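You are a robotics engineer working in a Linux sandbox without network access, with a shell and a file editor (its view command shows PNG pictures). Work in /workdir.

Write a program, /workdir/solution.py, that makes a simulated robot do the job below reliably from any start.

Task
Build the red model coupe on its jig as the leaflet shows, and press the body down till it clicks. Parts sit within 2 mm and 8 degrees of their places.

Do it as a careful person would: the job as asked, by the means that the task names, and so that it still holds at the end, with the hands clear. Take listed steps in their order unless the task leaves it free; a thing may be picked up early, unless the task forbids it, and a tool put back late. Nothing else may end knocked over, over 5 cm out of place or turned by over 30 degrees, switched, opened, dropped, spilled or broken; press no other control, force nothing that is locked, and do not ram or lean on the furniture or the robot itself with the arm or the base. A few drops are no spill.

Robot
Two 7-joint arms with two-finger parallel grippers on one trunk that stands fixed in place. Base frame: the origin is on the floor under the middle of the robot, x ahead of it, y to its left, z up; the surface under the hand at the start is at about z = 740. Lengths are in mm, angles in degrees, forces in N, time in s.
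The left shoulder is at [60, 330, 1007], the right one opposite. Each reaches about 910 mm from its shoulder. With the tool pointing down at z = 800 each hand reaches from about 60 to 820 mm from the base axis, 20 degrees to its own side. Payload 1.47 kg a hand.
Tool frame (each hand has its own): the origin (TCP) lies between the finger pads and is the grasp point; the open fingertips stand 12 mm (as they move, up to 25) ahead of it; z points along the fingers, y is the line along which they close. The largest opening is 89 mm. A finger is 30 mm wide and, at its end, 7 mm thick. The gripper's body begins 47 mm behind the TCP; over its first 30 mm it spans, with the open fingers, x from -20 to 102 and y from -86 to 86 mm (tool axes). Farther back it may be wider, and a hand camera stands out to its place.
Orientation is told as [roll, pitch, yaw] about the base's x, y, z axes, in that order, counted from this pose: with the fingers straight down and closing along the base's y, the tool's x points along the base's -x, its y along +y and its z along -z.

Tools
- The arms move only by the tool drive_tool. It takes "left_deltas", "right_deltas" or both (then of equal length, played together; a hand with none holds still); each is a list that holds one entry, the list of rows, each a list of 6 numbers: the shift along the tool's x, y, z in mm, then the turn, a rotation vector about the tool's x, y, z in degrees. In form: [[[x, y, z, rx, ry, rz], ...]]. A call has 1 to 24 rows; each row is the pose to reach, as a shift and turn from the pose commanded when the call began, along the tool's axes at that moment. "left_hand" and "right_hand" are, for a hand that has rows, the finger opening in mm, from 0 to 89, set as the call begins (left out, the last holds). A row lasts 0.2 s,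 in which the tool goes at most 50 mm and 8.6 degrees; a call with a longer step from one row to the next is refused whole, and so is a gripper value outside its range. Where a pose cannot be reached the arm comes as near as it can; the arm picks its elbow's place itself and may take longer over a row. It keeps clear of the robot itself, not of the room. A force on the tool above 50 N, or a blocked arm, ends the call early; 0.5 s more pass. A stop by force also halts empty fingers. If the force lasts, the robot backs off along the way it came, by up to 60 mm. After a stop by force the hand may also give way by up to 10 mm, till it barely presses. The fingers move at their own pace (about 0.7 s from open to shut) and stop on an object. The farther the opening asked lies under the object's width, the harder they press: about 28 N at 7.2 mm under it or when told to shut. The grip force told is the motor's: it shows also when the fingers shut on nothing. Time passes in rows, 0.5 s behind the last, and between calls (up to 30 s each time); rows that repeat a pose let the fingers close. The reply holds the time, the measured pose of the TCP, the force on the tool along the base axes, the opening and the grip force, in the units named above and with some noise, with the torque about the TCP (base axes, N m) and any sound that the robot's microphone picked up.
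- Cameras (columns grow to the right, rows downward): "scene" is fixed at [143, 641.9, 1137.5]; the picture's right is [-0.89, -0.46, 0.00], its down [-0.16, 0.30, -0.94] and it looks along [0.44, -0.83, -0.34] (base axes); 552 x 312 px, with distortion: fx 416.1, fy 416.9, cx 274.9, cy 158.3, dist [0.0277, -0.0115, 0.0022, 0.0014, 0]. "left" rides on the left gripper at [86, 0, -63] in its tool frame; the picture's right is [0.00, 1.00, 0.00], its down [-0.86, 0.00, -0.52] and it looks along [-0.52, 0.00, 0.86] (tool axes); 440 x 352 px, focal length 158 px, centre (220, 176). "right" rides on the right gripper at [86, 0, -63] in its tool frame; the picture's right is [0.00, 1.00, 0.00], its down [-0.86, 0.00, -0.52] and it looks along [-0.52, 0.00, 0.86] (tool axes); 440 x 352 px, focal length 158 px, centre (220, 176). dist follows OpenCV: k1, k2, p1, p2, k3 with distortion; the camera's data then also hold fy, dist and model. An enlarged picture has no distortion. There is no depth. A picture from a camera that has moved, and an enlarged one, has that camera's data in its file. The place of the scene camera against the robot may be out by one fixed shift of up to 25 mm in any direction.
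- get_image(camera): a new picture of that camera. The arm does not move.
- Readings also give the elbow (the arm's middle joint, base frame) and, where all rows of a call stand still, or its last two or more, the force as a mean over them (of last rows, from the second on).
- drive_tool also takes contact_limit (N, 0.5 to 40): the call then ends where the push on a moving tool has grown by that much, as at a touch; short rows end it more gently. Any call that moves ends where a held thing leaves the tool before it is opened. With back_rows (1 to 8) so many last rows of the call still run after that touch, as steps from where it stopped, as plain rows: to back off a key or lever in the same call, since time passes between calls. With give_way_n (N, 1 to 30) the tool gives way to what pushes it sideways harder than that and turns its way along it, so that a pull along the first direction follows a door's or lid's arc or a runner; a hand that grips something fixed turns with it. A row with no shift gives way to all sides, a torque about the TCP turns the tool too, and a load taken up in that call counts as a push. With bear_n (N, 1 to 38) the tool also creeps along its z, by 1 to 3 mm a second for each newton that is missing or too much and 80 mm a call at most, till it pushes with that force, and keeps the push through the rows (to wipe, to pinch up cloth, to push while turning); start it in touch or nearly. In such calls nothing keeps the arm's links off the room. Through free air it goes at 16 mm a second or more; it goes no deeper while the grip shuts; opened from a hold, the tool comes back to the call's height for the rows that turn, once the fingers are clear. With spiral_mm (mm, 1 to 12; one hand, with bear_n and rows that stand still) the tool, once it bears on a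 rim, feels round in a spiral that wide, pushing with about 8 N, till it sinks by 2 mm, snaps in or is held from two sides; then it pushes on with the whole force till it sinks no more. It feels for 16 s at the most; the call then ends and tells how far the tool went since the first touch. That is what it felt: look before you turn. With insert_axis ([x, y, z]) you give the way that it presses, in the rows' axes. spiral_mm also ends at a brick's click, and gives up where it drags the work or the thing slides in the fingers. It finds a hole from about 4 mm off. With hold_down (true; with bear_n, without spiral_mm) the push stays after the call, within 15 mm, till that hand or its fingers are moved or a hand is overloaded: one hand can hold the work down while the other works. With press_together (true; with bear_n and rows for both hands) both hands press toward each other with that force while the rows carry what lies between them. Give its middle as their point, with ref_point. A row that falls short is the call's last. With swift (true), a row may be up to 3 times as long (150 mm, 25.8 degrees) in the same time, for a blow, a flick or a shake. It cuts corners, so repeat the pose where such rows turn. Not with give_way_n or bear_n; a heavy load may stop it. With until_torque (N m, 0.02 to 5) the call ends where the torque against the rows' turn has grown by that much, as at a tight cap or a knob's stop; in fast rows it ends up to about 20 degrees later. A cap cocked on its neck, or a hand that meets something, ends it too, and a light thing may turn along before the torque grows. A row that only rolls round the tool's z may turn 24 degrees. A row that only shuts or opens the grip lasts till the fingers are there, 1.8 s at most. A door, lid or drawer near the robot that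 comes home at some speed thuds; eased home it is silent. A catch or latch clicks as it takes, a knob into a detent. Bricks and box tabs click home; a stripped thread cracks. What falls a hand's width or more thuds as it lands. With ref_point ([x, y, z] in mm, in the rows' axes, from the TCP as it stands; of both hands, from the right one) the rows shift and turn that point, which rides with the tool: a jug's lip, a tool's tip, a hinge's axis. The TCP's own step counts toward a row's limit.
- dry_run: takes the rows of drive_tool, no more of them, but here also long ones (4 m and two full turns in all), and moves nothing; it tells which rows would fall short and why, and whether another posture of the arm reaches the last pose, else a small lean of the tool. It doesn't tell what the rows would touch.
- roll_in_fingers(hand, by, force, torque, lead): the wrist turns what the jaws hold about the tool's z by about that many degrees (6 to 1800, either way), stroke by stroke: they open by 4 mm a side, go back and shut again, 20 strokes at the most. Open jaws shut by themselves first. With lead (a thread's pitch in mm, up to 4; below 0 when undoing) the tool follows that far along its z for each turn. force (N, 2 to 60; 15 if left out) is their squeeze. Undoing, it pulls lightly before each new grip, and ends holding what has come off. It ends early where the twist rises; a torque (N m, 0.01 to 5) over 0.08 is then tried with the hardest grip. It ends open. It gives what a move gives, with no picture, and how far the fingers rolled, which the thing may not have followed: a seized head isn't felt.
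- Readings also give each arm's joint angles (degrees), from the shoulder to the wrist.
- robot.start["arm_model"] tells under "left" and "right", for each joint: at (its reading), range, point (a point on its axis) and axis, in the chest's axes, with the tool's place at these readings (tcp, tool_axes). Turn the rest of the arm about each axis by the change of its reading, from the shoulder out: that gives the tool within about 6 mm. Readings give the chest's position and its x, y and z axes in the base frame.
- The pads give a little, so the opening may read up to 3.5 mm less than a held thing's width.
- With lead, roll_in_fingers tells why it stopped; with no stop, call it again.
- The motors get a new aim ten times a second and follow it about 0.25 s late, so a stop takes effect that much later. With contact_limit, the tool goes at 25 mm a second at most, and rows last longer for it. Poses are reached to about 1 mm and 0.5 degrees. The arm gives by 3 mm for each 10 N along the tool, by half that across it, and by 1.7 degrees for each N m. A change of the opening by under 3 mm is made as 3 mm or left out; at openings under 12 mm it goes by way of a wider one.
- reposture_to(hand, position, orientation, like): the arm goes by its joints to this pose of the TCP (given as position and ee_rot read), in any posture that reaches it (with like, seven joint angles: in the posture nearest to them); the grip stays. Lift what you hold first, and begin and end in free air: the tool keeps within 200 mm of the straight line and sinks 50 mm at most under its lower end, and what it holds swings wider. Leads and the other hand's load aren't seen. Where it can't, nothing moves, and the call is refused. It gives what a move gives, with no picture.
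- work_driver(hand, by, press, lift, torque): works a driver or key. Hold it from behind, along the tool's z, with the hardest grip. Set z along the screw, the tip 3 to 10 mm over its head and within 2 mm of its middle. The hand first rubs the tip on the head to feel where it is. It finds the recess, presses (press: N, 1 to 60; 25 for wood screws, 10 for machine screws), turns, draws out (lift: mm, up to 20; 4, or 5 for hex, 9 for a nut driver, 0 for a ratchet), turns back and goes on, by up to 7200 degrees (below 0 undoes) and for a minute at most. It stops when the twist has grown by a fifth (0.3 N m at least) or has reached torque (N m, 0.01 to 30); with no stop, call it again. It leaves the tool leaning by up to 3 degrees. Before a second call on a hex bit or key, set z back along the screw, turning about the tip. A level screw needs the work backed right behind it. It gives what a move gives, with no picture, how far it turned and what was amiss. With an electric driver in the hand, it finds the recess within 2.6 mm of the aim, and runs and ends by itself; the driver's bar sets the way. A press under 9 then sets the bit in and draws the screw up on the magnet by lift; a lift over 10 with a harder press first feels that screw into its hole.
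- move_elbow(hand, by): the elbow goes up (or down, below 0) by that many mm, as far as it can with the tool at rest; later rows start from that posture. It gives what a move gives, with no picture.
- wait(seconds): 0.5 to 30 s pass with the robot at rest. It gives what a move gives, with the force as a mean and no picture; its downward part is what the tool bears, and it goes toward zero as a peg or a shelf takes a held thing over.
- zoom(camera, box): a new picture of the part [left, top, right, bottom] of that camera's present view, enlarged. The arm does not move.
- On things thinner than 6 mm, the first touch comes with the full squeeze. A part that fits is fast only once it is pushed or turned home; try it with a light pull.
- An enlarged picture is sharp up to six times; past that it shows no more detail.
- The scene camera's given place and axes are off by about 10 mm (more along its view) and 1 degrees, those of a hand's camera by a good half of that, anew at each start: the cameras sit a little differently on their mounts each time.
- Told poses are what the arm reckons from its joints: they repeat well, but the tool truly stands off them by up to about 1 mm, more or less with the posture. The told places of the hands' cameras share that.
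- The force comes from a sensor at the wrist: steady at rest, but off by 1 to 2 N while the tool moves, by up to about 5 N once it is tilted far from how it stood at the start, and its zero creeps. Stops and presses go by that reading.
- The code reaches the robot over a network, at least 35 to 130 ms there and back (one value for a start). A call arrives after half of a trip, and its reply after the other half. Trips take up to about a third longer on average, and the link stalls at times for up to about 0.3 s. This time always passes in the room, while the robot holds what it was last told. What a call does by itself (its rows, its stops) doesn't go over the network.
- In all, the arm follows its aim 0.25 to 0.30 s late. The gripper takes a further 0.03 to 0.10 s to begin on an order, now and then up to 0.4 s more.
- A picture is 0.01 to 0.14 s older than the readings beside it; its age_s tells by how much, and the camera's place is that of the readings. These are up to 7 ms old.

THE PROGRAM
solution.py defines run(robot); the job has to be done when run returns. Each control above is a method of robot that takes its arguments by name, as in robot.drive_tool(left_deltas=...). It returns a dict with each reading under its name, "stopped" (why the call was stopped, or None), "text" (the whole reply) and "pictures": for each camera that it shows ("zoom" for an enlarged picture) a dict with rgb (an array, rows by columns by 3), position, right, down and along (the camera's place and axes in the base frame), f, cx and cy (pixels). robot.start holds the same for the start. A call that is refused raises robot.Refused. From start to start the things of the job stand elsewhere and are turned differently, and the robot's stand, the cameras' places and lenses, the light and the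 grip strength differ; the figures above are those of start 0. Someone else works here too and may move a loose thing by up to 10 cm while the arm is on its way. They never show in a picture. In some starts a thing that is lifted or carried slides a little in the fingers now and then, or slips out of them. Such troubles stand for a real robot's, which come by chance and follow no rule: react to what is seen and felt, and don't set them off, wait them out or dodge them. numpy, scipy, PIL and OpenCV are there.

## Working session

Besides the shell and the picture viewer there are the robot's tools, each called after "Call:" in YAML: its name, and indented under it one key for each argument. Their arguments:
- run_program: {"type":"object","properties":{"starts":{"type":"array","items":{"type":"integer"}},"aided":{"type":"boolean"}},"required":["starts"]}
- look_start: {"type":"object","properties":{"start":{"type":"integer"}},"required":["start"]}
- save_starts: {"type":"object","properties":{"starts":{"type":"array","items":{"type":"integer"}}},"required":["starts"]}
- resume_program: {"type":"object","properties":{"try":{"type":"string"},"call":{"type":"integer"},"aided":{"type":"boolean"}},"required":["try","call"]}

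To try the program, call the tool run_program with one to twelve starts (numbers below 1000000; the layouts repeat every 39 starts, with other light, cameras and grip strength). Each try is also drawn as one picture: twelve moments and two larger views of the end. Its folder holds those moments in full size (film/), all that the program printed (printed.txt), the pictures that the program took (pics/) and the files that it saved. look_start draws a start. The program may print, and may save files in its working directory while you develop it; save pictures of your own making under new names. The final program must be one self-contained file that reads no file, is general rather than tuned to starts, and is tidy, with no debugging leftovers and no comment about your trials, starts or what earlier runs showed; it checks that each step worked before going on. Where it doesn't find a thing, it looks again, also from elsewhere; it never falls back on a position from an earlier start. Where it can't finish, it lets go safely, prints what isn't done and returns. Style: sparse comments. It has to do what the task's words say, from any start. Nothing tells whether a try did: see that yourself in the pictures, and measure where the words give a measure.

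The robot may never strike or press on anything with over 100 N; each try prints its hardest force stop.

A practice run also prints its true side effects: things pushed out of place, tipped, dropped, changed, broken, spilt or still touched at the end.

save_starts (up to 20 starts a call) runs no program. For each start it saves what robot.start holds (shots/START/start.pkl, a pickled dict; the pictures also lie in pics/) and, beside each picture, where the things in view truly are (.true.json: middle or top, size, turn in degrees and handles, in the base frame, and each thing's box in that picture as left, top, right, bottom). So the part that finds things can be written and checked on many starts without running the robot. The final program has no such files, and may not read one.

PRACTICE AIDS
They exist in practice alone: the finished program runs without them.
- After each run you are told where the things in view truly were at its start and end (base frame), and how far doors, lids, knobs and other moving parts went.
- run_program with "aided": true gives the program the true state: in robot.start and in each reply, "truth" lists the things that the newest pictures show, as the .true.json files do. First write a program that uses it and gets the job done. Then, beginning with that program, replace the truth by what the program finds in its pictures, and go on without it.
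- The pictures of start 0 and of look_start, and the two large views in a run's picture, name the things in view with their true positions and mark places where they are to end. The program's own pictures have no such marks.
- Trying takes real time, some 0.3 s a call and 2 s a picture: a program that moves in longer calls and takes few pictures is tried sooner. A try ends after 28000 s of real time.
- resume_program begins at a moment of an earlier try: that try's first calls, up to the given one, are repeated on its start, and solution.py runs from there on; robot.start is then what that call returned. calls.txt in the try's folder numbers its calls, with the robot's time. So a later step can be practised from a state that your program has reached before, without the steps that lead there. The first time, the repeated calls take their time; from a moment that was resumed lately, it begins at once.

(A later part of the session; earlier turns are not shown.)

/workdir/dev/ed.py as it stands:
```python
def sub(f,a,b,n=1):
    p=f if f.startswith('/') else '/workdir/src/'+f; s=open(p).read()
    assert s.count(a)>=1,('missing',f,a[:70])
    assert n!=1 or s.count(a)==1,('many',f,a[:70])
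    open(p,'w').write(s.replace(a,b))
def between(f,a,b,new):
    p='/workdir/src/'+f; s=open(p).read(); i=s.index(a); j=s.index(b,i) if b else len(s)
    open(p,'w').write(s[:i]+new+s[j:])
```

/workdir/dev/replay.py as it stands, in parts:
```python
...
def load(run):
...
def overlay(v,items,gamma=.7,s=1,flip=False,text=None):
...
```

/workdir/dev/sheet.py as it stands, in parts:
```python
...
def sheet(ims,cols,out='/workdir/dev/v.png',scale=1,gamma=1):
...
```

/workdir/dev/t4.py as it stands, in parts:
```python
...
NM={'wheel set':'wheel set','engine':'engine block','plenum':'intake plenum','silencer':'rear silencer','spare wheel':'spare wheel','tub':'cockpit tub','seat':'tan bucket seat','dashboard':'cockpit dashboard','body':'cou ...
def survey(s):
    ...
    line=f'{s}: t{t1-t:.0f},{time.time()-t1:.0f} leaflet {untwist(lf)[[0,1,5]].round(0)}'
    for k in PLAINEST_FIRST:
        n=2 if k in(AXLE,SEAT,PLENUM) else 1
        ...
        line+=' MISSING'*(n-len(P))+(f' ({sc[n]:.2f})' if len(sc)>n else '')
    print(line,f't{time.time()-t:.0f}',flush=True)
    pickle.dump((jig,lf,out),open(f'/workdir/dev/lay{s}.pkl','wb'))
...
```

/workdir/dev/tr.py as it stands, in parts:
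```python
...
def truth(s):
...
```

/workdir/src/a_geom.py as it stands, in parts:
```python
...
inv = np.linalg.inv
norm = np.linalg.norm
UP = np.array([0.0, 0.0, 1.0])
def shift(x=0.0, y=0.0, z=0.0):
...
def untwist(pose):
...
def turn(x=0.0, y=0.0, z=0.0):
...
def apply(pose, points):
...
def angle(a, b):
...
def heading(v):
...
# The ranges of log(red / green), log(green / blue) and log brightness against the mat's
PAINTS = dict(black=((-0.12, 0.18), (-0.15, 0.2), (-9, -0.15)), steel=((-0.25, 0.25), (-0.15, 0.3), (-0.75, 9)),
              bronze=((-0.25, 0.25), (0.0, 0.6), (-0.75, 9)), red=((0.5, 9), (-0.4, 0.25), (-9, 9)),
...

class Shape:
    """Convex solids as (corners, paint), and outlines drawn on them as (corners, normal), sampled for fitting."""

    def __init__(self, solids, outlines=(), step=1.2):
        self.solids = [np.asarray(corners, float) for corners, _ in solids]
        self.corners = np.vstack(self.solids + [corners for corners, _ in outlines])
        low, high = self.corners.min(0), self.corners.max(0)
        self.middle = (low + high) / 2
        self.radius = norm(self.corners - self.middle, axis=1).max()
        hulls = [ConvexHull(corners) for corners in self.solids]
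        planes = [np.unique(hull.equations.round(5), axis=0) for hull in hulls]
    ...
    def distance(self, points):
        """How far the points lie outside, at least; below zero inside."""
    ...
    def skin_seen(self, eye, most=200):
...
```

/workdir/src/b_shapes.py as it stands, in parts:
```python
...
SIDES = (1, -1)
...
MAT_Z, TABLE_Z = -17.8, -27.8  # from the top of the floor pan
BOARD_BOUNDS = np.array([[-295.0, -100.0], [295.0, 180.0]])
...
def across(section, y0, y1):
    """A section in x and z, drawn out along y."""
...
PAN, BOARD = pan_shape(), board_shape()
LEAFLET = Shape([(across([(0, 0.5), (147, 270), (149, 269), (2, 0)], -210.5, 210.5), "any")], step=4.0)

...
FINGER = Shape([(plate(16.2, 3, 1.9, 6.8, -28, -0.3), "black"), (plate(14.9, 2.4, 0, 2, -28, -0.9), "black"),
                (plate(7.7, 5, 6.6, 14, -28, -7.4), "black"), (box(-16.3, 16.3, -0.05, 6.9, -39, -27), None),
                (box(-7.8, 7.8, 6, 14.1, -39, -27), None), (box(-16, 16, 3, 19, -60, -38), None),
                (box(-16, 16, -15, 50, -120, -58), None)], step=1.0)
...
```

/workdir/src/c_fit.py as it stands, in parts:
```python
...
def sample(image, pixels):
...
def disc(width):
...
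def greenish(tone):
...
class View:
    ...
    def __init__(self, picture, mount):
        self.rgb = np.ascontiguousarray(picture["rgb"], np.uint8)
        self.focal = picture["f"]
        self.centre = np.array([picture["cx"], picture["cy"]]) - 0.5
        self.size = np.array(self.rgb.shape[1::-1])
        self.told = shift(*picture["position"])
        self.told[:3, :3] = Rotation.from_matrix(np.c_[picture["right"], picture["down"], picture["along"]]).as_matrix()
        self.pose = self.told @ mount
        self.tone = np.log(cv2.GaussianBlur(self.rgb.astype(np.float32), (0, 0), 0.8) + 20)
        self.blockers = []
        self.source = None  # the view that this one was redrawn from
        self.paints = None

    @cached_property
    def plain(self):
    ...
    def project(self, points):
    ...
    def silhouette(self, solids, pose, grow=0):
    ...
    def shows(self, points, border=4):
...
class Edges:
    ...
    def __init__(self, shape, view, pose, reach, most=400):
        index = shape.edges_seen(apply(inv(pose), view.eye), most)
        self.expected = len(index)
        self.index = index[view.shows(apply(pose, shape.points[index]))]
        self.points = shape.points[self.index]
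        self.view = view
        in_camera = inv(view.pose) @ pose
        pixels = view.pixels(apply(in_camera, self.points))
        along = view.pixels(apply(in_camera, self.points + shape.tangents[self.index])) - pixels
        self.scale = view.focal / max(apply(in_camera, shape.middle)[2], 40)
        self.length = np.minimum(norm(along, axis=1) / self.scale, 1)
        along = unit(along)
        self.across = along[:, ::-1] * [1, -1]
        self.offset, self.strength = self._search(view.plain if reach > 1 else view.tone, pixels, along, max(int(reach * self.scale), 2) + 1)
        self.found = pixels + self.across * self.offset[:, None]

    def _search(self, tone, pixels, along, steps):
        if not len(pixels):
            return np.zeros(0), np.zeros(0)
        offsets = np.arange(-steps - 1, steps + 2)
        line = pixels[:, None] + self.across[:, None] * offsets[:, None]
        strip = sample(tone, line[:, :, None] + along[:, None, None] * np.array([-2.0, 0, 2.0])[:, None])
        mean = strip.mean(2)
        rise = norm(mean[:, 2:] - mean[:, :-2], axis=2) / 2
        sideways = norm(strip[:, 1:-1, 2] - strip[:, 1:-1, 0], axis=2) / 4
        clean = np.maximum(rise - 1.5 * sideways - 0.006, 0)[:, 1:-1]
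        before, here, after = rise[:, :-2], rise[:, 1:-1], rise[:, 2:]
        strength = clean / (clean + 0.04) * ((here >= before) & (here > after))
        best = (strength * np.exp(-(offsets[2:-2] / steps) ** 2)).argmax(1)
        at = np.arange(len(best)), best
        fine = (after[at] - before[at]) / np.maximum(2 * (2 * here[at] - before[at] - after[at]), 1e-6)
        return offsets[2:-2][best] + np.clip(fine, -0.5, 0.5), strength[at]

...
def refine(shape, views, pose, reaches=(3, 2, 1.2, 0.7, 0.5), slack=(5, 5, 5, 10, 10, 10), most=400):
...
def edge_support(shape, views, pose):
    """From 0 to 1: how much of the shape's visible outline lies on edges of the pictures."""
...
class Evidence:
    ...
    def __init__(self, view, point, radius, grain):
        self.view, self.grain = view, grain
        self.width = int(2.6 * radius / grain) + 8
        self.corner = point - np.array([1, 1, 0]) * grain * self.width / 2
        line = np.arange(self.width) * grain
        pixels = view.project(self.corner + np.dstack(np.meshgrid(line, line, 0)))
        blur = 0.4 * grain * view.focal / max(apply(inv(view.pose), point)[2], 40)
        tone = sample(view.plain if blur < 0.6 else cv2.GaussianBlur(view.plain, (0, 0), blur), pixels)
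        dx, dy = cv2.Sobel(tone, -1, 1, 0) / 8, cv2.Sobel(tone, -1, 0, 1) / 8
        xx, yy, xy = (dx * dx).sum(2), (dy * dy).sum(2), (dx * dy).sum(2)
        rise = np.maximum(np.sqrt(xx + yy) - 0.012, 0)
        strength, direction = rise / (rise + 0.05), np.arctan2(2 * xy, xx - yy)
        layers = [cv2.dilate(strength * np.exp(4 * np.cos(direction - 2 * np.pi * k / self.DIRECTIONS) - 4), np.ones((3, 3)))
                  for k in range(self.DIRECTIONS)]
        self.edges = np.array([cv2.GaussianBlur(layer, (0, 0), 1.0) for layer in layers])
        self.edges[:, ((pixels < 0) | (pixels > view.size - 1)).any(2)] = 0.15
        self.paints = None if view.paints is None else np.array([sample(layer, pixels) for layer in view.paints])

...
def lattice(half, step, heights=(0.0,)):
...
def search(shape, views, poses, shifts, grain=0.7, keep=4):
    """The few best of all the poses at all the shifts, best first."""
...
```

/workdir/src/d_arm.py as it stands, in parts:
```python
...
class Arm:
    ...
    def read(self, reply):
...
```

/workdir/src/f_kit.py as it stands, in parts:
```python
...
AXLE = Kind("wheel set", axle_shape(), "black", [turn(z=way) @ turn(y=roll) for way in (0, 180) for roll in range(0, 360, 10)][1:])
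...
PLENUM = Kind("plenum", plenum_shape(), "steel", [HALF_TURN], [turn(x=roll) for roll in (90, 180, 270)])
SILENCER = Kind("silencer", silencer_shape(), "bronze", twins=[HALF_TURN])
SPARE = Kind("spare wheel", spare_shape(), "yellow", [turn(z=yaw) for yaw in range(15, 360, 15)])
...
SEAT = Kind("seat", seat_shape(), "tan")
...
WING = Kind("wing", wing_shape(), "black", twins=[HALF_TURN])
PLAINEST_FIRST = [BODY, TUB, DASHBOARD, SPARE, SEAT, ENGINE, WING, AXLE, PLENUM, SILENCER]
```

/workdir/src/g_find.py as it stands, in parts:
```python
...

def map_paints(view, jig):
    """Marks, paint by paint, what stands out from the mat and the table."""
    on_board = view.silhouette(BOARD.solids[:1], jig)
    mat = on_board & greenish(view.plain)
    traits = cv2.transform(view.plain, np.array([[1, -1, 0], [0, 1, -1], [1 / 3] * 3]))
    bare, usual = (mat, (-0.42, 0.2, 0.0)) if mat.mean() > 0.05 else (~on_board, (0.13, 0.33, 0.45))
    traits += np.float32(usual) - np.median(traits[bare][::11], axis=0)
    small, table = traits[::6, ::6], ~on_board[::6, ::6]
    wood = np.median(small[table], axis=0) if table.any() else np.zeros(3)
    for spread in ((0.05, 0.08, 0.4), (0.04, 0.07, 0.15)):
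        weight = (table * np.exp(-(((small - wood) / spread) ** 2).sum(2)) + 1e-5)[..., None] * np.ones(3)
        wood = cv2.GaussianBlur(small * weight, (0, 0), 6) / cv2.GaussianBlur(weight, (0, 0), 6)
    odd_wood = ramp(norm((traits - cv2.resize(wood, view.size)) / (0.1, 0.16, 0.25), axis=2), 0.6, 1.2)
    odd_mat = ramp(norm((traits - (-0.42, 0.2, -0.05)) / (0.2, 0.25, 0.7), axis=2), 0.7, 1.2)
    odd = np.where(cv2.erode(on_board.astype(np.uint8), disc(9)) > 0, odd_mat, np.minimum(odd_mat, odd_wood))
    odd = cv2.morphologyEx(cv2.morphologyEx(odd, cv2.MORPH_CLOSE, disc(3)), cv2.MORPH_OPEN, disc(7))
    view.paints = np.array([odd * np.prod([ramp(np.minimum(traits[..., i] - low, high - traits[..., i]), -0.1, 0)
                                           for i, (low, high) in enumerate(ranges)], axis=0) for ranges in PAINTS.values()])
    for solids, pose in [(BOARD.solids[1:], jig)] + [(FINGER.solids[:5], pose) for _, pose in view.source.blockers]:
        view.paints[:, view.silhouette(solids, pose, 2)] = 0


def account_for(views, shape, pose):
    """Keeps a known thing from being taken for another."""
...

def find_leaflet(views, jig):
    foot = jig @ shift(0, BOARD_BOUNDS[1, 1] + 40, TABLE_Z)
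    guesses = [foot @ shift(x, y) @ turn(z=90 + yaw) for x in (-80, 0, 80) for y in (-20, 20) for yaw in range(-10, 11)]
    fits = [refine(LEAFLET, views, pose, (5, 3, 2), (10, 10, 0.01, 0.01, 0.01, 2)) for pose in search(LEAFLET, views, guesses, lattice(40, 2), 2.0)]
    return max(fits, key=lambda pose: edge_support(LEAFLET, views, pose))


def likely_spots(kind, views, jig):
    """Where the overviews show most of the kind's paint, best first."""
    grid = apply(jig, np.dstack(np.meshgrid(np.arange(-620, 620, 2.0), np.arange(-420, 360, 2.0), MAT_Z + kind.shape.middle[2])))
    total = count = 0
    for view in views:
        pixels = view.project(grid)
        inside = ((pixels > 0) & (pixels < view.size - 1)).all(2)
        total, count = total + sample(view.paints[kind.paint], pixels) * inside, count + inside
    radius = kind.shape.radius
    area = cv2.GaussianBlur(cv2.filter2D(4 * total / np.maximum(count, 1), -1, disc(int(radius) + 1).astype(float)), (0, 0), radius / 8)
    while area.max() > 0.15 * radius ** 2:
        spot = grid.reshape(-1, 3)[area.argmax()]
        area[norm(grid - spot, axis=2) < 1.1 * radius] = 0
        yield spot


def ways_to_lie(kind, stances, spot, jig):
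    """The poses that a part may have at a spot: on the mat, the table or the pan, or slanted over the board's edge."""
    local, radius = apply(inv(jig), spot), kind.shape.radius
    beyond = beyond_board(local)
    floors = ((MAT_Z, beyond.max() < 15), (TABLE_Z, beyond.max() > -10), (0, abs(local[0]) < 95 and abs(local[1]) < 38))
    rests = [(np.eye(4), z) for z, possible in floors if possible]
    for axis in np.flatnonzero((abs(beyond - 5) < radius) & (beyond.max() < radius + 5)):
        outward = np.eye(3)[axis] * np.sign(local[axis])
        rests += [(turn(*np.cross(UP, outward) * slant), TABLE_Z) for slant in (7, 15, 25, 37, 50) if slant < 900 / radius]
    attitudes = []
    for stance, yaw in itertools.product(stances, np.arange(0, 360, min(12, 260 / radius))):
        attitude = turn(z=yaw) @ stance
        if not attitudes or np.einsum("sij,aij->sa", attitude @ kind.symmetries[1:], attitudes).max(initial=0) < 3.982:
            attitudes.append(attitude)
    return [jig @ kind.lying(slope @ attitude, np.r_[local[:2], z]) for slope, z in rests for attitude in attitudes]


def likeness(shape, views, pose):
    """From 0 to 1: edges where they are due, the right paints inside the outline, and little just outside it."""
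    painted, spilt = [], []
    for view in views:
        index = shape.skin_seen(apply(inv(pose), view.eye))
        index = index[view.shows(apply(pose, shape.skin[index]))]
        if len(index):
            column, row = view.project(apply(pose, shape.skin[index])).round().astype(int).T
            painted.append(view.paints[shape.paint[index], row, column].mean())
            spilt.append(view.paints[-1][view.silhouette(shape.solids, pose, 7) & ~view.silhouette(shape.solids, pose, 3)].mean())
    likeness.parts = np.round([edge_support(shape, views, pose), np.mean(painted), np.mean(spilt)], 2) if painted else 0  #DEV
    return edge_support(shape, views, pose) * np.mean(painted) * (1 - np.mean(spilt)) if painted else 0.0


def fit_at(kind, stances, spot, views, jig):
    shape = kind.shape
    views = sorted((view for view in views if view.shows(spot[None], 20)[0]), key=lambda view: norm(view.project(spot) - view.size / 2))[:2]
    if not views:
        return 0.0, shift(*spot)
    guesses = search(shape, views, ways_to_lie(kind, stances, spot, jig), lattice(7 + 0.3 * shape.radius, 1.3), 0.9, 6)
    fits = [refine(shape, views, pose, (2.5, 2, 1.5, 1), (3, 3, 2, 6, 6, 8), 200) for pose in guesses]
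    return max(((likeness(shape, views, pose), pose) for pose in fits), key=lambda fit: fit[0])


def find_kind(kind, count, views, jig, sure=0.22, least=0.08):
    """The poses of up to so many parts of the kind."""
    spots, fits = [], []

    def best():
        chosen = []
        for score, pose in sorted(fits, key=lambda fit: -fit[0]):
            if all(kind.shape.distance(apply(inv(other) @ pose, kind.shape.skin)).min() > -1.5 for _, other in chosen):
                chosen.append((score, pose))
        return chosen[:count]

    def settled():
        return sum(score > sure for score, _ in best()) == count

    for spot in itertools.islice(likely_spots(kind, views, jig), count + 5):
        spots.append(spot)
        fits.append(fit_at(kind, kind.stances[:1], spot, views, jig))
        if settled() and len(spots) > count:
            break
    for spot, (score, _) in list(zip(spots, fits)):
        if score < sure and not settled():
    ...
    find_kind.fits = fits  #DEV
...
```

```bash
cd /workdir; cat > dev/t5.py <<'E'
from t4 import *
K={k.name:k for k in PLAINEST_FIRST}
S={}
for s in (0,1,2,3,5,7,8,10,11,12,15,16,17,18,4):
    jig,V=survey(s); _,lf,out=pickle.load(open(f'dev/lay{s}.pkl','rb')); T=tr.truth(s)
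    for v in V:
        on=v.silhouette(BOARD.solids[:1],jig); mat=on&greenish(v.plain)
        tr_=cv2.transform(v.plain, np.array([[1, -1, 0], [0, 1, -1], [1 / 3] * 3])); m=np.median(tr_[mat],axis=0); w=np.median(tr_[~on],axis=0)
        if s in(5,11,16): print(s,m.round(2),w.round(2),(w-m).round(2))
        tr_+=np.float32((-0.42, 0.2, 0.0))-m
        S.setdefault('wood',[]).append(np.median(tr_[~on],axis=0))
        for n,p in out:
            k=K[n]; mm=apply(p,k.shape.middle)
            if min([norm(mm-t['centre']) for t in T if t['name']==NM[n]])>6: continue
            i=k.shape.skin_seen(apply(inv(p),v.eye)); i=i[k.shape.paint[i]==k.paint]; P=apply(p,k.shape.skin[i]); P=P[v.shows(P)]
            if len(P)>3: c,r=v.project(P).round().astype(int).T; S.setdefault(n,[]).append(np.median(tr_[r,c],axis=0))
for n,a in S.items(): print(n,*np.percentile(a,[0,10,50,90,100],axis=0).T.round(2))
E
python3 dev/t5.py; python3 dev/t4.py 16 >/dev/null
```

```text
5 [-0.32  0.2   4.93] [0.13 0.28 5.31] [0.46 0.08 0.38]
5 [-0.32  0.19  5.01] [0.11 0.27 5.38] [0.44 0.08 0.37]
5 [-0.32  0.2   5.06] [0.05 0.26 5.48] [0.37 0.06 0.42]
5 [-0.33  0.17  4.86] [0.1  0.22 5.37] [0.42 0.06 0.51]
11 [-0.29  0.21  4.87] [0.16 0.29 5.25] [0.46 0.08 0.37]
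11 [-0.29  0.21  4.79] [0.17 0.3  5.16] [0.46 0.09 0.37]
11 [-0.29  0.21  4.86] [0.15 0.28 5.28] [0.44 0.07 0.42]
11 [-0.3   0.21  4.77] [0.14 0.28 5.26] [0.44 0.07 0.49]
16 [-0.37  0.13  5.09] [0.06 0.19 5.47] [0.43 0.07 0.38]
16 [-0.37  0.13  5.08] [0.07 0.21 5.46] [0.44 0.08 0.38]
16 [-0.33  0.14  5.05] [0.06 0.19 5.49] [0.39 0.04 0.44]
16 [-0.32  0.15  4.92] [0.07 0.17 5.42] [0.39 0.02 0.5 ]
wood [-0.07 -0.01  0.03  0.05  0.05] [0.22 0.25 0.27 0.28 0.29] [0.36 0.37 0.4  0.48 0.53]
body [0.39 0.63 0.94 1.01 1.05] [-0.05 -0.04 -0.02  0.02  0.2 ] [-0.84 -0.33 -0.27 -0.19 -0.16]
tub [0.27 0.33 0.73 0.84 0.87] [-0.11 -0.1  -0.07  0.    0.01] [-0.82 -0.78 -0.66 -0.23 -0.1 ]
dashboard [0.76 0.85 0.94 0.98 1.01] [-0.14 -0.13 -0.11 -0.08 -0.07] [-0.46 -0.44 -0.35 -0.27 -0.21]
spare wheel [-0.09 -0.07 -0.01  0.06  0.07] [0.53 0.56 0.75 1.   1.16] [-0.06  0.16  0.26  0.35  0.41]
seat [-0.38  0.17  0.22  0.23  0.25] [0.21 0.42 0.46 0.49 0.52] [-0.72 -0.24 -0.06  0.07  0.12]
wing [-0.13 -0.1  -0.08 -0.07 -0.07] [0.01 0.03 0.05 0.06 0.07] [-0.81 -0.79 -0.7  -0.21  0.05]
plenum [-0.14 -0.12 -0.08 -0.01  0.04] [-0.01  0.03  0.08  0.13  0.19] [-0.21  0.15  0.39  0.69  0.78]
engine [-0.11 -0.09 -0.08 -0.06 -0.02] [0.06 0.08 0.1  0.12 0.16] [-0.33 -0.27  0.08  0.53  0.64]
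wheel set [-0.14 -0.11 -0.09 -0.07 -0.04] [0.04 0.05 0.07 0.1  0.12] [-0.97 -0.8  -0.7  -0.61 -0.56]
silencer [-0.11 -0.09 -0.02  0.02  0.04] [0.05 0.12 0.23 0.27 0.31] [-0.17 -0.08  0.35  0.53  0.73]
```

View /workdir/dev/v.png

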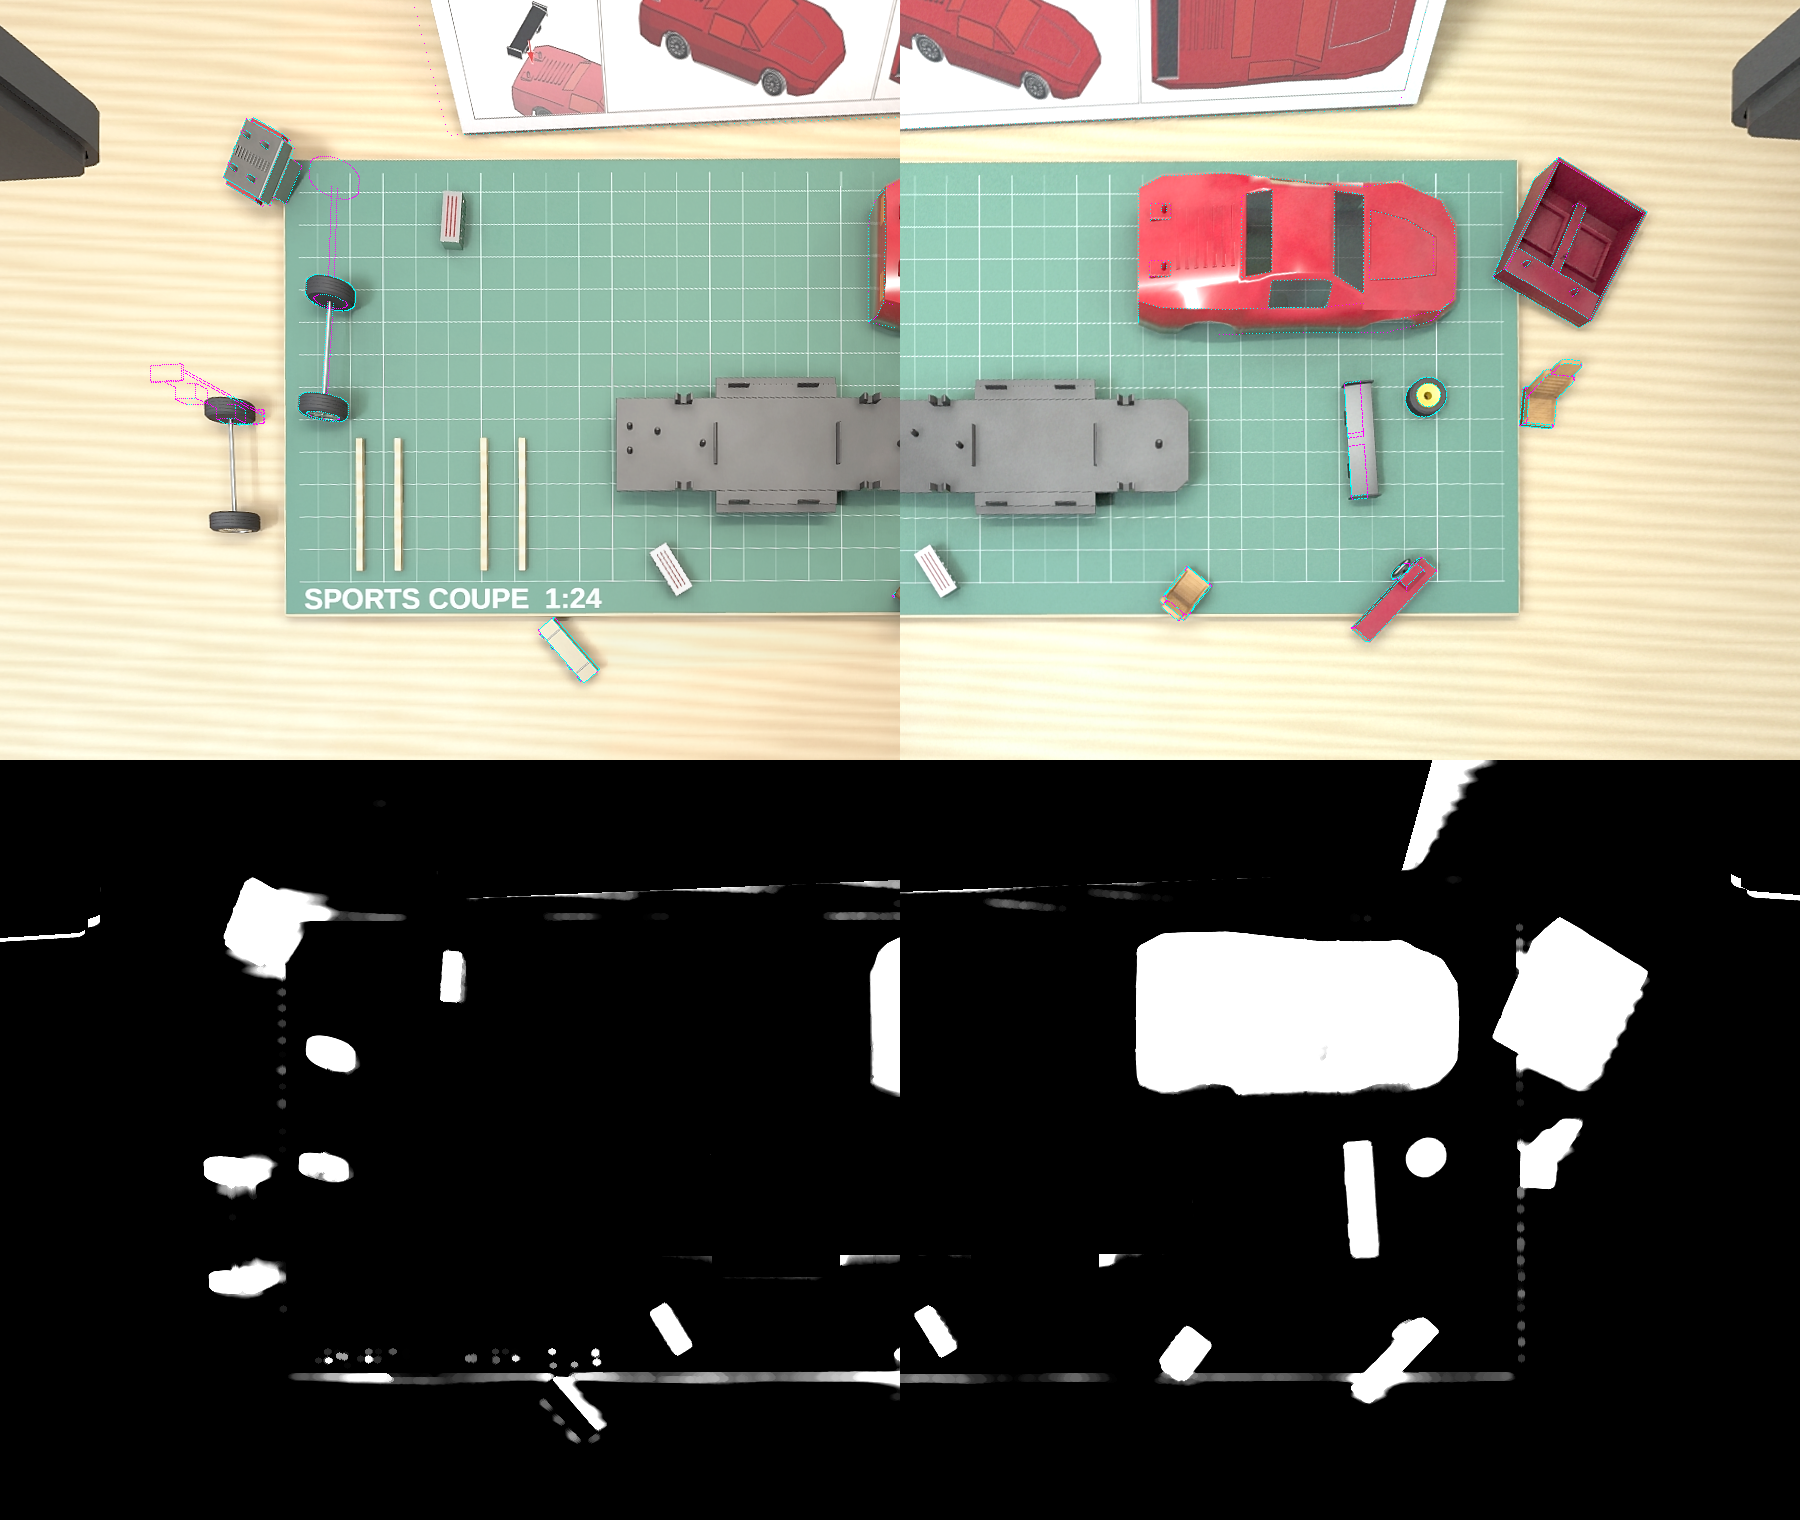

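```bash
cd /workdir; cat > dev/e.py <<'E'
from ed import *
between('a_geom.py','PAINTS = ','\n\nclass Shape','''PAINTS = dict(black=((-0.1, 0.1), (-0.1, 0.12), (-9, 0.1)), steel=((-0.2, 0.2), (-0.1, 0.2), (-0.6, 9)),
              bronze=((-0.2, 0.17), (0.0, 0.45), (-0.7, 9)), red=((0.4, 9), (-0.4, 0.2), (-9, 9)),
              tan=((0.25, 0.6), (0.3, 1.0), (-9, 9)), yellow=((-0.05, 0.22), (0.48, 9), (-0.5, 9)), any=((-9, 9),) * 3)
MAT_TRAITS, WOOD_TRAITS = (-0.33, 0.15, 0.0), (0.12, 0.22, 0.4)
''')
sub('g_find.py','(mat, (-0.42, 0.2, 0.0)) if mat.mean() > 0.05 else (~on_board, (0.13, 0.33, 0.45))','(mat, MAT_TRAITS) if mat.mean() > 0.05 else (~on_board, WOOD_TRAITS)')
sub('g_find.py','(traits - (-0.42, 0.2, -0.05)) / (0.2, 0.25, 0.7)','(traits - MAT_TRAITS) / (0.2, 0.25, 0.8)')
sub('g_find.py','''    for solids, pose in [(BOARD.solids[1:], jig)] + [(FINGER.solids[:5], pose) for _, pose in view.source.blockers]:
        view.paints[:, view.silhouette(solids, pose, 2)] = 0
''','''    view.paints[:, view.silhouette(BOARD.solids[1:], jig, 2)] = 0
    for finger, pose in view.source.blockers:
        view.paints[:, view.silhouette(finger.solids[:5], pose, 12)] = 0
''')
between('g_find.py','def likely_spots','def ways_to_lie','''def likely_spots(kind, views, jig, apart):
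    """Where the overviews show most of the kind's paint, best first and so many radii apart."""
    grid = apply(jig, np.dstack(np.meshgrid(np.arange(-620, 620, 2.0), np.arange(-420, 360, 2.0), MAT_Z + kind.shape.middle[2])))
    total = count = 0
    for view in views:
        pixels = view.project(grid)
        inside = ((pixels > 0) & (pixels < view.size - 1)).all(2)
        total, count = total + sample(view.paints[kind.paint], pixels) * inside, count + inside
    radius = kind.shape.radius
    area = cv2.GaussianBlur(cv2.filter2D(4 * total / np.maximum(count, 1), -1, disc(int(radius) + 1).astype(float)), (0, 0), radius / 8)
    while area.max() > 0.15 * radius ** 2:
        spot = grid.reshape(-1, 3)[area.argmax()]
        area[norm(grid - spot, axis=2) < apart * radius] = 0
        yield spot


''')
between('g_find.py','def find_kind',None,'''def clash(shape, pose, other, other_pose):
    near = norm(apply(pose, shape.middle) - apply(other_pose, other.middle)) < shape.radius + other.radius
    return near and (other.distance(apply(inv(other_pose) @ pose, shape.skin[:300])) < 1).mean() > 0.15


def find_parts(wanted, views, jig, ruled_out=()):
    """(kind, pose) for as many of the wanted kinds as the views show: the plainest finds first, fallen parts last."""
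    wanted, found = sorted(wanted, key=PLAINEST_FIRST.index), []

    def candidates(kind, stances, apart, spare):
        spots = (spot for spot in likely_spots(kind, views, jig, apart)
                 if not any(other is kind and norm((spot - place)[:2]) < kind.shape.radius for other, place in ruled_out))
        return [(kind, *fit_at(kind, stances, spot, views, jig)) for spot in itertools.islice(spots, wanted.count(kind) + spare)]

    def accept(fits, least):
        for kind, score, pose in sorted(fits, key=lambda fit: -fit[1] * fit[0].shape.radius ** 0.5):
            if score > least and kind in wanted and not any(clash(kind.shape, pose, other.shape, at) for other, at in found):
                wanted.remove(kind)
                found.append((kind, pose))
                account_for(views, kind.shape, pose)
                find_parts.scores[id(pose)] = (score, least)  #DEV

    find_parts.scores = {}  #DEV
    for kind in dict.fromkeys(wanted):
        accept(candidates(kind, kind.stances[:1], 1.1, 2), 0.25)
    for kind in dict.fromkeys(wanted):
        accept(candidates(kind, kind.stances[:1], 0.6, 8), 0.2)
    accept([fit for kind in dict.fromkeys(wanted) for fit in candidates(kind, kind.stances, 1.1, 4)], 0.09)
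    return found
''')
sub('f_kit.py','AXLE, PLENUM, SILENCER]','AXLE, SILENCER, PLENUM]')
sub('c_fit.py','''        self.across = along[:, ::-1] * [1, -1]
''','''        self.across = along[:, ::-1] * [1, -1]
        self.length *= self._loneliness(pixels.astype(np.float32))
''')
sub('c_fit.py','''    def _search(self, tone''','''    def _loneliness(self, pixels):
        """Edges too close together to be told apart count for less."""
        x, y = (column[:, None] - column for column in pixels.T)
        near = x * x + y * y < 10
        in_line = abs(x * self.across[:, :1] + y * self.across[:, 1:]) < 0.7
        return ((near & in_line).sum(1) / near.sum(1)) ** 1.5

    def _search(self, tone''')
s=open('/workdir/dev/t4.py').read()
i=s.index("    for k in PLAINEST_FIRST:"); j=s.index("    print(line")
s=s[:i]+'''    W=PLAINEST_FIRST+[AXLE,SEAT,PLENUM]
    for k,p in find_parts(W,V,jig):
            m=apply(p,k.shape.middle); c=min((t for t in T if t['name']==NM[k.name]),key=lambda t:norm(m-t['centre']))
            dy=(heading(p[:3,0])-c['yaw']+180)%360-180; tilt=angle(p[:3,2],UP)
            if k.twins: dy=(dy+90)%180-90
            if k is AXLE: dy=(heading(p[:3,1])-90-c['yaw']+90)%180-90
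            bad=norm(m-c['centre'])>6 or (abs(dy)>6 and k is not SPARE) or (k is not AXLE and abs(tilt-c['tilt'])>8)
            sc,le=find_parts.scores[id(p)]
            if bad or sc<.28: line+=' | %s %.2f'%(k.name[:4],sc)+(f' BAD(d{norm(m-c["centre"]):.0f} y{dy:.0f} t{tilt:.0f}/{c["tilt"]})' if bad else '')
            out.append((k.name,p)); W.remove(k)
    line+=''.join(' MISSING '+k.name for k in W)
'''+s[j:]
open('/workdir/dev/t4.py','w').write(s)
E
python3 dev/e.py; cat > dev/all4.sh <<'E'
export OMP_NUM_THREADS=1 OPENBLAS_NUM_THREADS=1; cd /workdir; (python3 dev/$1.py 0 1 2 3 7 8 10 5 > /tmp/a.txt 2>&1 & python3 dev/$1.py 11 12 15 16 17 18 4 > /tmp/b.txt 2>&1; wait); cat /tmp/a.txt /tmp/b.txt
E
sh dev/all4.sh t4
```

```text
0: t1,1 leaflet [801. -72.  -1.] t22
1: t0,1 leaflet [791.  39.   0.] | body 0.25 t50
2: t0,1 leaflet [ 850. -136.   -1.] | plen 0.29 BAD(d4 y-15 t49/0) | plen 0.27 BAD(d3 y1 t66/90) t24
3: t1,1 leaflet [801. -61.  -2.] t22
7: t0,1 leaflet [ 850. -121.   -2.] | seat 0.24 BAD(d6 y-180 t5/78) | plen 0.28 BAD(d208 y86 t95/90) t33
8: t1,1 leaflet [795.  22.   2.] t29
10: t1,1 leaflet [ 809. -139.   -2.] t25
5: t1,1 leaflet [ 838. -127.   -2.] t19
11: t1,1 leaflet [ 854. -104.   -1.] | engi 0.21 | sile 0.24 t35
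12: t1,1 leaflet [841. -44.   3.] | plen 0.21 t29
15: t1,1 leaflet [790. -95.  -0.] | plen 0.26 t27
16: t1,1 leaflet [839. -67.   2.] | wing 0.41 BAD(d1 y-0 t10/0) | sile 0.19 BAD(d2 y-5 t106/0) t41
17: t1,1 leaflet [840. -79.   0.] | sile 0.26 BAD(d13 y6 t9/0) | plen 0.32 BAD(d1 y-0 t67/90) t36
18: t1,1 leaflet [807. -18.  -2.] | wing 0.27 | plen 0.38 BAD(d5 y1 t179/0) | plen 0.22 BAD(d403 y2 t103/0) MISSING silencer t43
4: t1,1 leaflet [ 804. -143.    5.] | sile 0.24 BAD(d245 y-76 t15/14) | plen 0.28 BAD(d567 y-6 t113/0) t33
```

```bash
cd /workdir; cat > dev/t6.py <<'E'
from t4 import *
K={k.name:k for k in PLAINEST_FIRST}; ims=[]
def crops(V,k,p,txt):
    m=apply(p,k.shape.middle)
    for v in sorted((v for v in V),key=lambda v:norm(v.project(m)-v.size/2))[:2]:
        c=v.project(m).astype(int); pad=lambda a,s:np.pad(a,((50*s,50*s),(50*s,50*s),(0,0)))[c[1]*s:(c[1]+100)*s,c[0]*s:(c[0]+100)*s]
        a=np.ascontiguousarray(pad(overlay(v,[(k.shape,p)],s=2,gamma=1),2)); cv2.putText(a,txt,(3,14),0,.5,(0,0,255),1); ims.append(a)
        ims.append(np.vstack([pad(v.rgb,1),pad(np.dstack([v.paints[k.paint],v.paints[k.paint],v.paints[-1]])*255,1).astype('u1')]))
        ims[-2:]=[np.hstack(ims[-2:])]
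for a in sys.argv[1:]:
    s,n=a.split(':'); jig,V=survey(s); _,lf,out=pickle.load(open(f'dev/lay{s}.pkl','rb'))
    for v in V: map_paints(v,jig)
    account_for(V,LEAFLET,lf); account_for(V,PAN,jig)
    for nm,p in out:
        if nm[:2] in n: crops(V,K[nm],p,f'{s} {nm}')
sheet(ims,6)
E
python3 dev/t6.py 2:pl 7:plse 16:si 17:si 18:pl 4:sipl
```

```text
(no output)
```

View /workdir/dev/v.png

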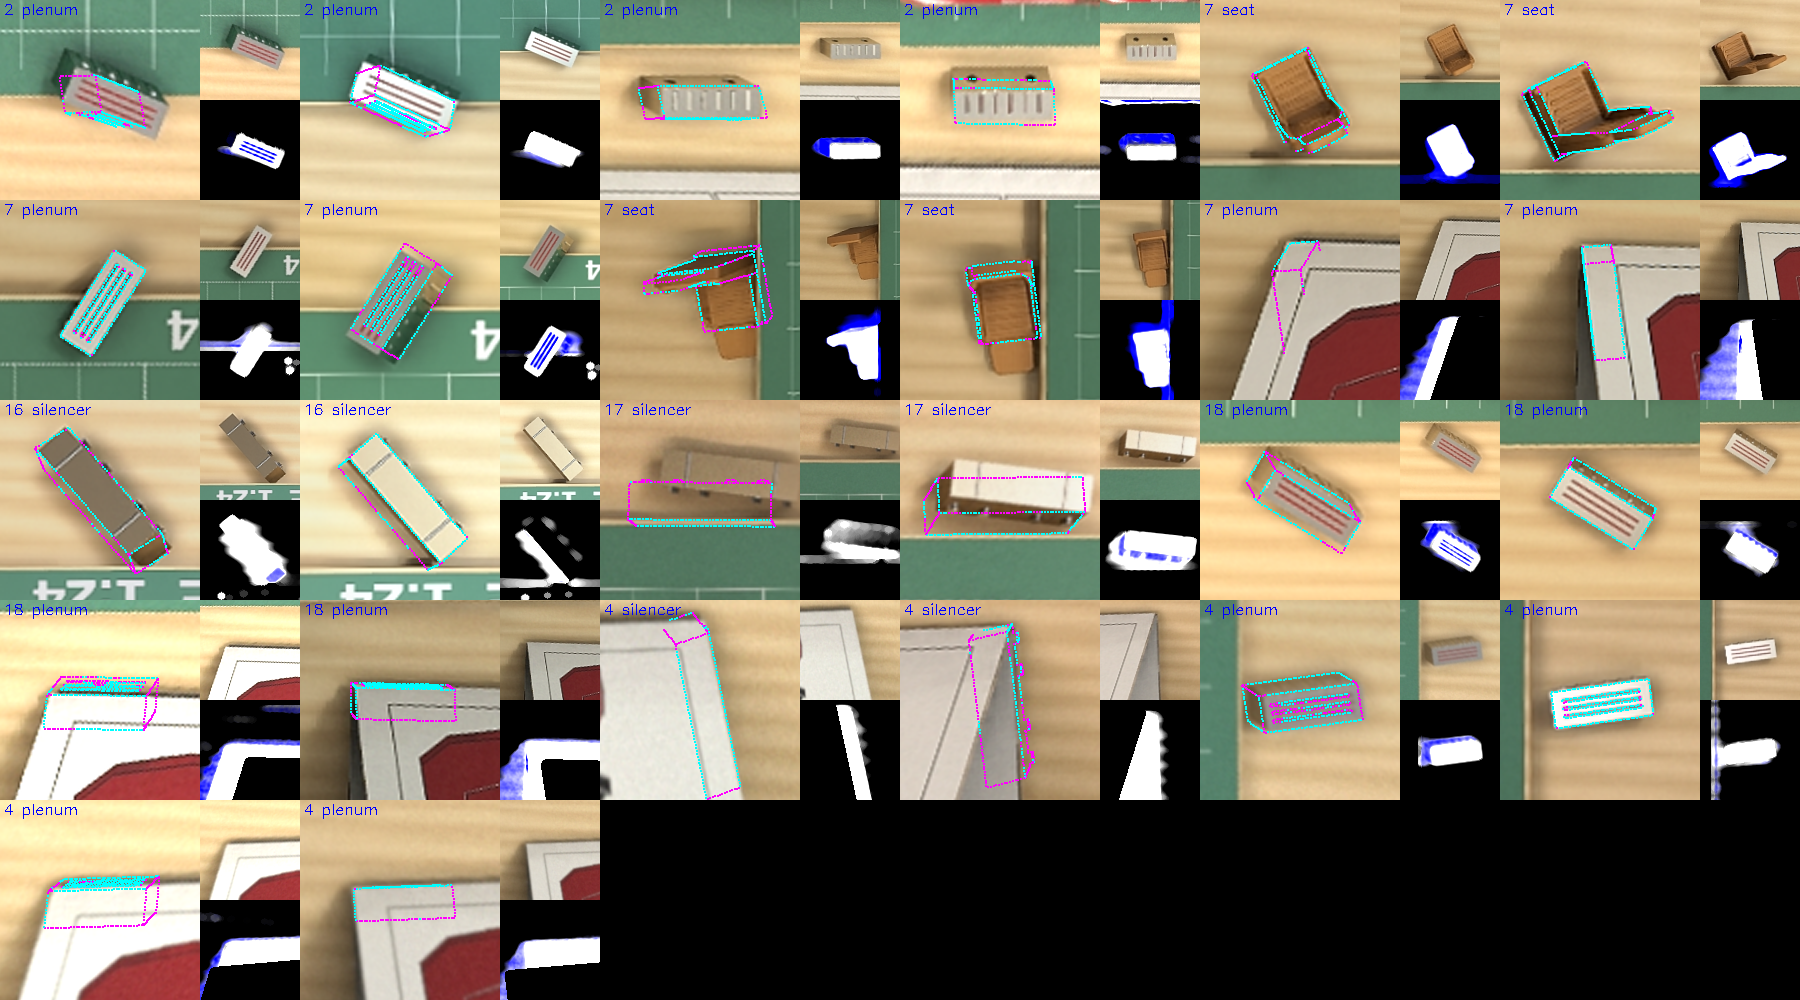

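```bash
cd /workdir; cat > dev/e.py <<'E'
from ed import *
between('b_shapes.py','LEAFLET = ','\n\n# ----','''LEAFLET = Shape([(across([(0, 0), (147, 270), (160, 0)], -212, 212), "any")], step=5.0)
LEAFLET_FOOT = Shape([(across([(0, 0.5), (2.5, 5), (3, 0)], -210.5, 210.5), "steel")]
                     + [(across([(0, 0.5), (33, 60), (33, 59)], 204.5 * side, 210.5 * side), "steel") for side in SIDES], step=2.0)''')
between('g_find.py','def find_leaflet','def likely_spots','''def find_leaflet(views, jig):
    foot = jig @ shift(0, BOARD_BOUNDS[1, 1] + 40, TABLE_Z)
    guesses = [foot @ shift(x, y) @ turn(z=90 + yaw) for x in range(-120, 121, 40) for y in (-20, 20) for yaw in np.arange(-8, 8, 0.7)]
    fits = [refine(LEAFLET_FOOT, views, pose, (5, 3, 2), (10, 10, 0.01, 0.01, 0.01, 2))
            for pose in search(LEAFLET_FOOT, views, guesses, lattice(20, 2), 1.6, 6)]
    return max(fits, key=lambda pose: edge_support(LEAFLET_FOOT, views, pose) * paint_support(LEAFLET_FOOT, views, pose))


''')
between('g_find.py','def likeness','def fit_at','''def paint_support(shape, views, pose):
    values = [[0.0]]
    for view in views:
        index = shape.skin_seen(apply(inv(pose), view.eye))
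        index = index[view.shows(apply(pose, shape.skin[index]))]
        column, row = view.project(apply(pose, shape.skin[index])).round().astype(int).T
        values.append(view.paints[shape.paint[index], row, column] * 0.7 + view.paints[-1, row, column] * 0.3)
    return np.concatenate(values).mean()


def likeness(kind, views, pose):
    """From 0 to 1: edges where they are due, the right paints inside the outline, and none just outside it."""
    shape = kind.shape
    rings = [view.silhouette(shape.solids, pose, 8) & ~view.silhouette(shape.solids, pose, 2) for view in views]
    spilt = np.mean([view.paints[kind.paint][ring].sum() / max(ring.sum(), 1) for view, ring in zip(views, rings)])
    return edge_support(shape, views, pose) * paint_support(shape, views, pose) ** 1.5 * (1 - spilt)


''')
sub('g_find.py','likeness(shape, views, pose), pose)','likeness(kind, views, pose), pose)')
sub('g_find.py','''def map_paints(view, jig):
    """Marks, paint by paint, what stands out from the mat and the table."""
    on_board = view.silhouette(BOARD.solids[:1], jig)
''','''def map_paints(view, jig):
    """Marks, paint by paint, what stands out from the mat and the table."""
    view.pose = jig @ inv(refine(BOARD, [view], jig, (3, 2, 1.2), (1, 1, 0.01, 0.01, 0.01, 0.1))) @ view.pose
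    on_board = view.silhouette(BOARD.solids[:1], jig)
    inner = cv2.erode(view.silhouette([BOARD.solids[0][1::2]], jig).astype(np.uint8), disc(7)) > 0
    view.credit = np.where(view.silhouette(BOARD.solids[:1], jig, 3) & ~inner, 0.35, 1).astype(np.float32)
''')
sub('g_find.py','np.where(cv2.erode(on_board.astype(np.uint8), disc(9)) > 0, odd_mat,','np.where(inner, odd_mat,')
sub('c_fit.py','''        self.paints = None
''','''        self.paints = None
        self.credit = np.ones((1, 1), np.float32)  # low where edges are the background's own
''')
sub('c_fit.py','''        self.found = pixels + self.across * self.offset[:, None]
''','''        self.found = pixels + self.across * self.offset[:, None]
''')
sub('c_fit.py','''((here >= before) & (here > after))
''','''((here >= before) & (here > after)) * sample(self.view.credit, line[:, 2:-2])
''')
sub('c_fit.py','strength, direction = rise / (rise + 0.05), np','strength, direction = rise / (rise + 0.05) * sample(view.credit, pixels), np')
E
python3 dev/e.py; sh dev/all4.sh t4
```

```text
0: t1,2 leaflet [793. -68.  -2.] t25
1: t1,2 leaflet [793.  48.   1.] | tub 0.54 BAD(d6 y-0 t9/7) | plen 0.26 BAD(d4 y3 t14/0) | plen 0.26 | sile 0.23 t32
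2: t1,2 leaflet [ 851. -138.   -1.] | plen 0.24 BAD(d4 y-2 t54/90) t34
3: t1,2 leaflet [792. -47.  -3.] | seat 0.35 BAD(d12 y2 t4/0) | whee 0.40 BAD(d7 y-0 t8/9) | plen 0.34 BAD(d4 y0 t16/0) t28
7: t1,2 leaflet [ 852. -134.   -2.] | dash 0.50 BAD(d7 y1 t16/14) | seat 0.23 BAD(d6 y-179 t3/78) | plen 0.23 BAD(d5 y-2 t172/90) t54
8: t1,2 leaflet [799.  21.   1.] | sile 0.27 t35
10: t1,2 leaflet [ 806. -137.   -0.] t29
5: t1,2 leaflet [ 837. -130.   -2.] | sile 0.28 | plen 0.26 t23
11: t1,2 leaflet [858. -95.  -1.] | seat 0.28 | body 0.25 | engi 0.23 | plen 0.32 BAD(d2 y0 t9/0) | sile 0.16 t89
12: t1,2 leaflet [840. -46.   2.] | plen 0.22 BAD(d1 y3 t144/37) t61
15: t1,2 leaflet [790. -96.  -0.] | plen 0.23 t35
16: t1,2 leaflet [839. -67.   3.] | whee 0.29 BAD(d7 y3 t15/0) | sile 0.14 BAD(d4 y-3 t104/0) t49
17: t1,2 leaflet [843. -72.   1.] | sile 0.21 BAD(d15 y6 t6/0) | plen 0.23 BAD(d3 y-4 t56/90) t43
18: t1,2 leaflet [800. -32.  -2.] | wing 0.30 BAD(d6 y-1 t6/18) | plen 0.31 BAD(d8 y-1 t66/0) | sile 0.16 BAD(d4 y0 t177/0) t45
4: t1,2 leaflet [ 797. -134.    2.] | spar 0.36 BAD(d5 y-97 t8/0) | sile 0.33 BAD(d58 y12 t8/14) | plen 0.31 BAD(d290 y-8 t69/0) | plen 0.13 BAD(d57 y-13 t171/0) t40
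```

```bash
cd /workdir; cat > dev/t7.py <<'E'
from t4 import *
K={k.name:k for k in PLAINEST_FIRST}
for s in sys.argv[1:]:
    jig,V=survey(s); _,lf,out=pickle.load(open(f'dev/lay{s}.pkl','rb')); T=tr.truth(s)
    off=jig[:3,3]-[t for t in T if 'pan' in t['name']][0]['centre']; off[2]=jig[2,3]-767.2
    for v in V:
        b=untwist(refine(BOARD, [v], jig, (3, 2, 1.2), (3, 3, 5, 0.01, 0.01, 0.3)))-untwist(jig)
        line=f'{s} board {b[[0,1,2,5]].round(1)}'
        for n,p in out:
            k=K[n]; m=apply(p,k.shape.middle); c=min((t for t in T if t['name']==NM[n]),key=lambda t:norm(m-t['centre']))
            if n in('engine','tub','wheel set','spare wheel','dashboard') and v.shows(m[None],30)[0]:
                q=shift(*(c['centre']+off-m))@p; g=search(k.shape,[v],[q],lattice(7,.7),.7,1)[0]
                line+=f' {n[:4]}{m[:2].round(-1).astype(int)}:{(refine(k.shape,[v],g,(1.5,1,1),(3,3,.001,.01,.01,.01))-q)[:2,3].round(1)}'
        print(line)
E
python3 dev/t7.py 3 18 7
```

```text
3 board [ 1.  -0.6 -1.2 -0. ] tub[ 720 -410]:[-0.8 -1.1] dash[ 540 -420]:[-0.3 -0.4] spar[ 700 -330]:[-0.5 -0.9]
3 board [-0.4 -0.9 -3.7  0. ] tub[ 720 -410]:[-0.3 -1.2] dash[ 540 -420]:[-0.3 -0.1] spar[ 700 -330]:[-0.2 -0.9]
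3 board [ 0.2  1.  -3.3 -0. ] engi[740 240]:[ 1. -2.] whee[630 330]:[ 0.  -1.6] whee[470  10]:[ 0.3 -1.6]
3 board [-1.  -0.7 -2.9  0.1] engi[740 240]:[ 0.4 -1. ] whee[630 330]:[0.4 0. ] whee[470  10]:[ 0.8 -0.7]
18 board [ 0.8 -0.7 -1.6  0. ] tub[ 740 -320]:[-0.5 -0.5] dash[ 540 -220]:[-0.1 -0.7] spar[490 -10]:[-0.7 -1.2]
18 board [ 0.8  0.1 -2.5  0. ] tub[ 740 -320]:[ 1.3 -0.4] dash[ 540 -220]:[ 0.7 -0. ] spar[490 -10]:[ 0.5 -0.7]
18 board [ 0.5  0.1 -3.2  0.3] spar[490 -10]:[ 0.4 -2.2] engi[710 280]:[-1.  -2.7] whee[490 270]:[-0.4 -2.6] whee[600 240]:[-0.8 -2. ]
18 board [ 1.1 -1.8 -2.8  0.2] spar[490 -10]:[ 1.7 -2.4] engi[710 280]:[ 1.8 -2.3] whee[490 270]:[ 1.4 -1.7] whee[600 240]:[ 0.7 -1.8]
7 board [-0.1 -0.4 -6.4  0.1] tub[ 650 -270]:[ 0.2 -0.7] dash[ 540 -400]:[ 1.2 -1.2]
7 board [-0.1 -2.6 -4.1  0. ] tub[ 650 -270]:[-0.2  0.2] dash[ 540 -400]:[0.7 1.1]
7 board [ 0.2  1.4 -4.   0. ] spar[640  70]:[-0.  -0.8] engi[780 170]:[-0.8 -1.6] whee[640 240]:[ 0.1 -1.6] whee[550 110]:[-0.  -1.1]
7 board [ 1.3 -2.6 -3.2  0.3] spar[640  70]:[ 1.1 -2.5] engi[780 170]:[ 0.4 -2. ] whee[640 240]:[ 0.7 -3.2] whee[550 110]:[ 1.1 -2.6]
```

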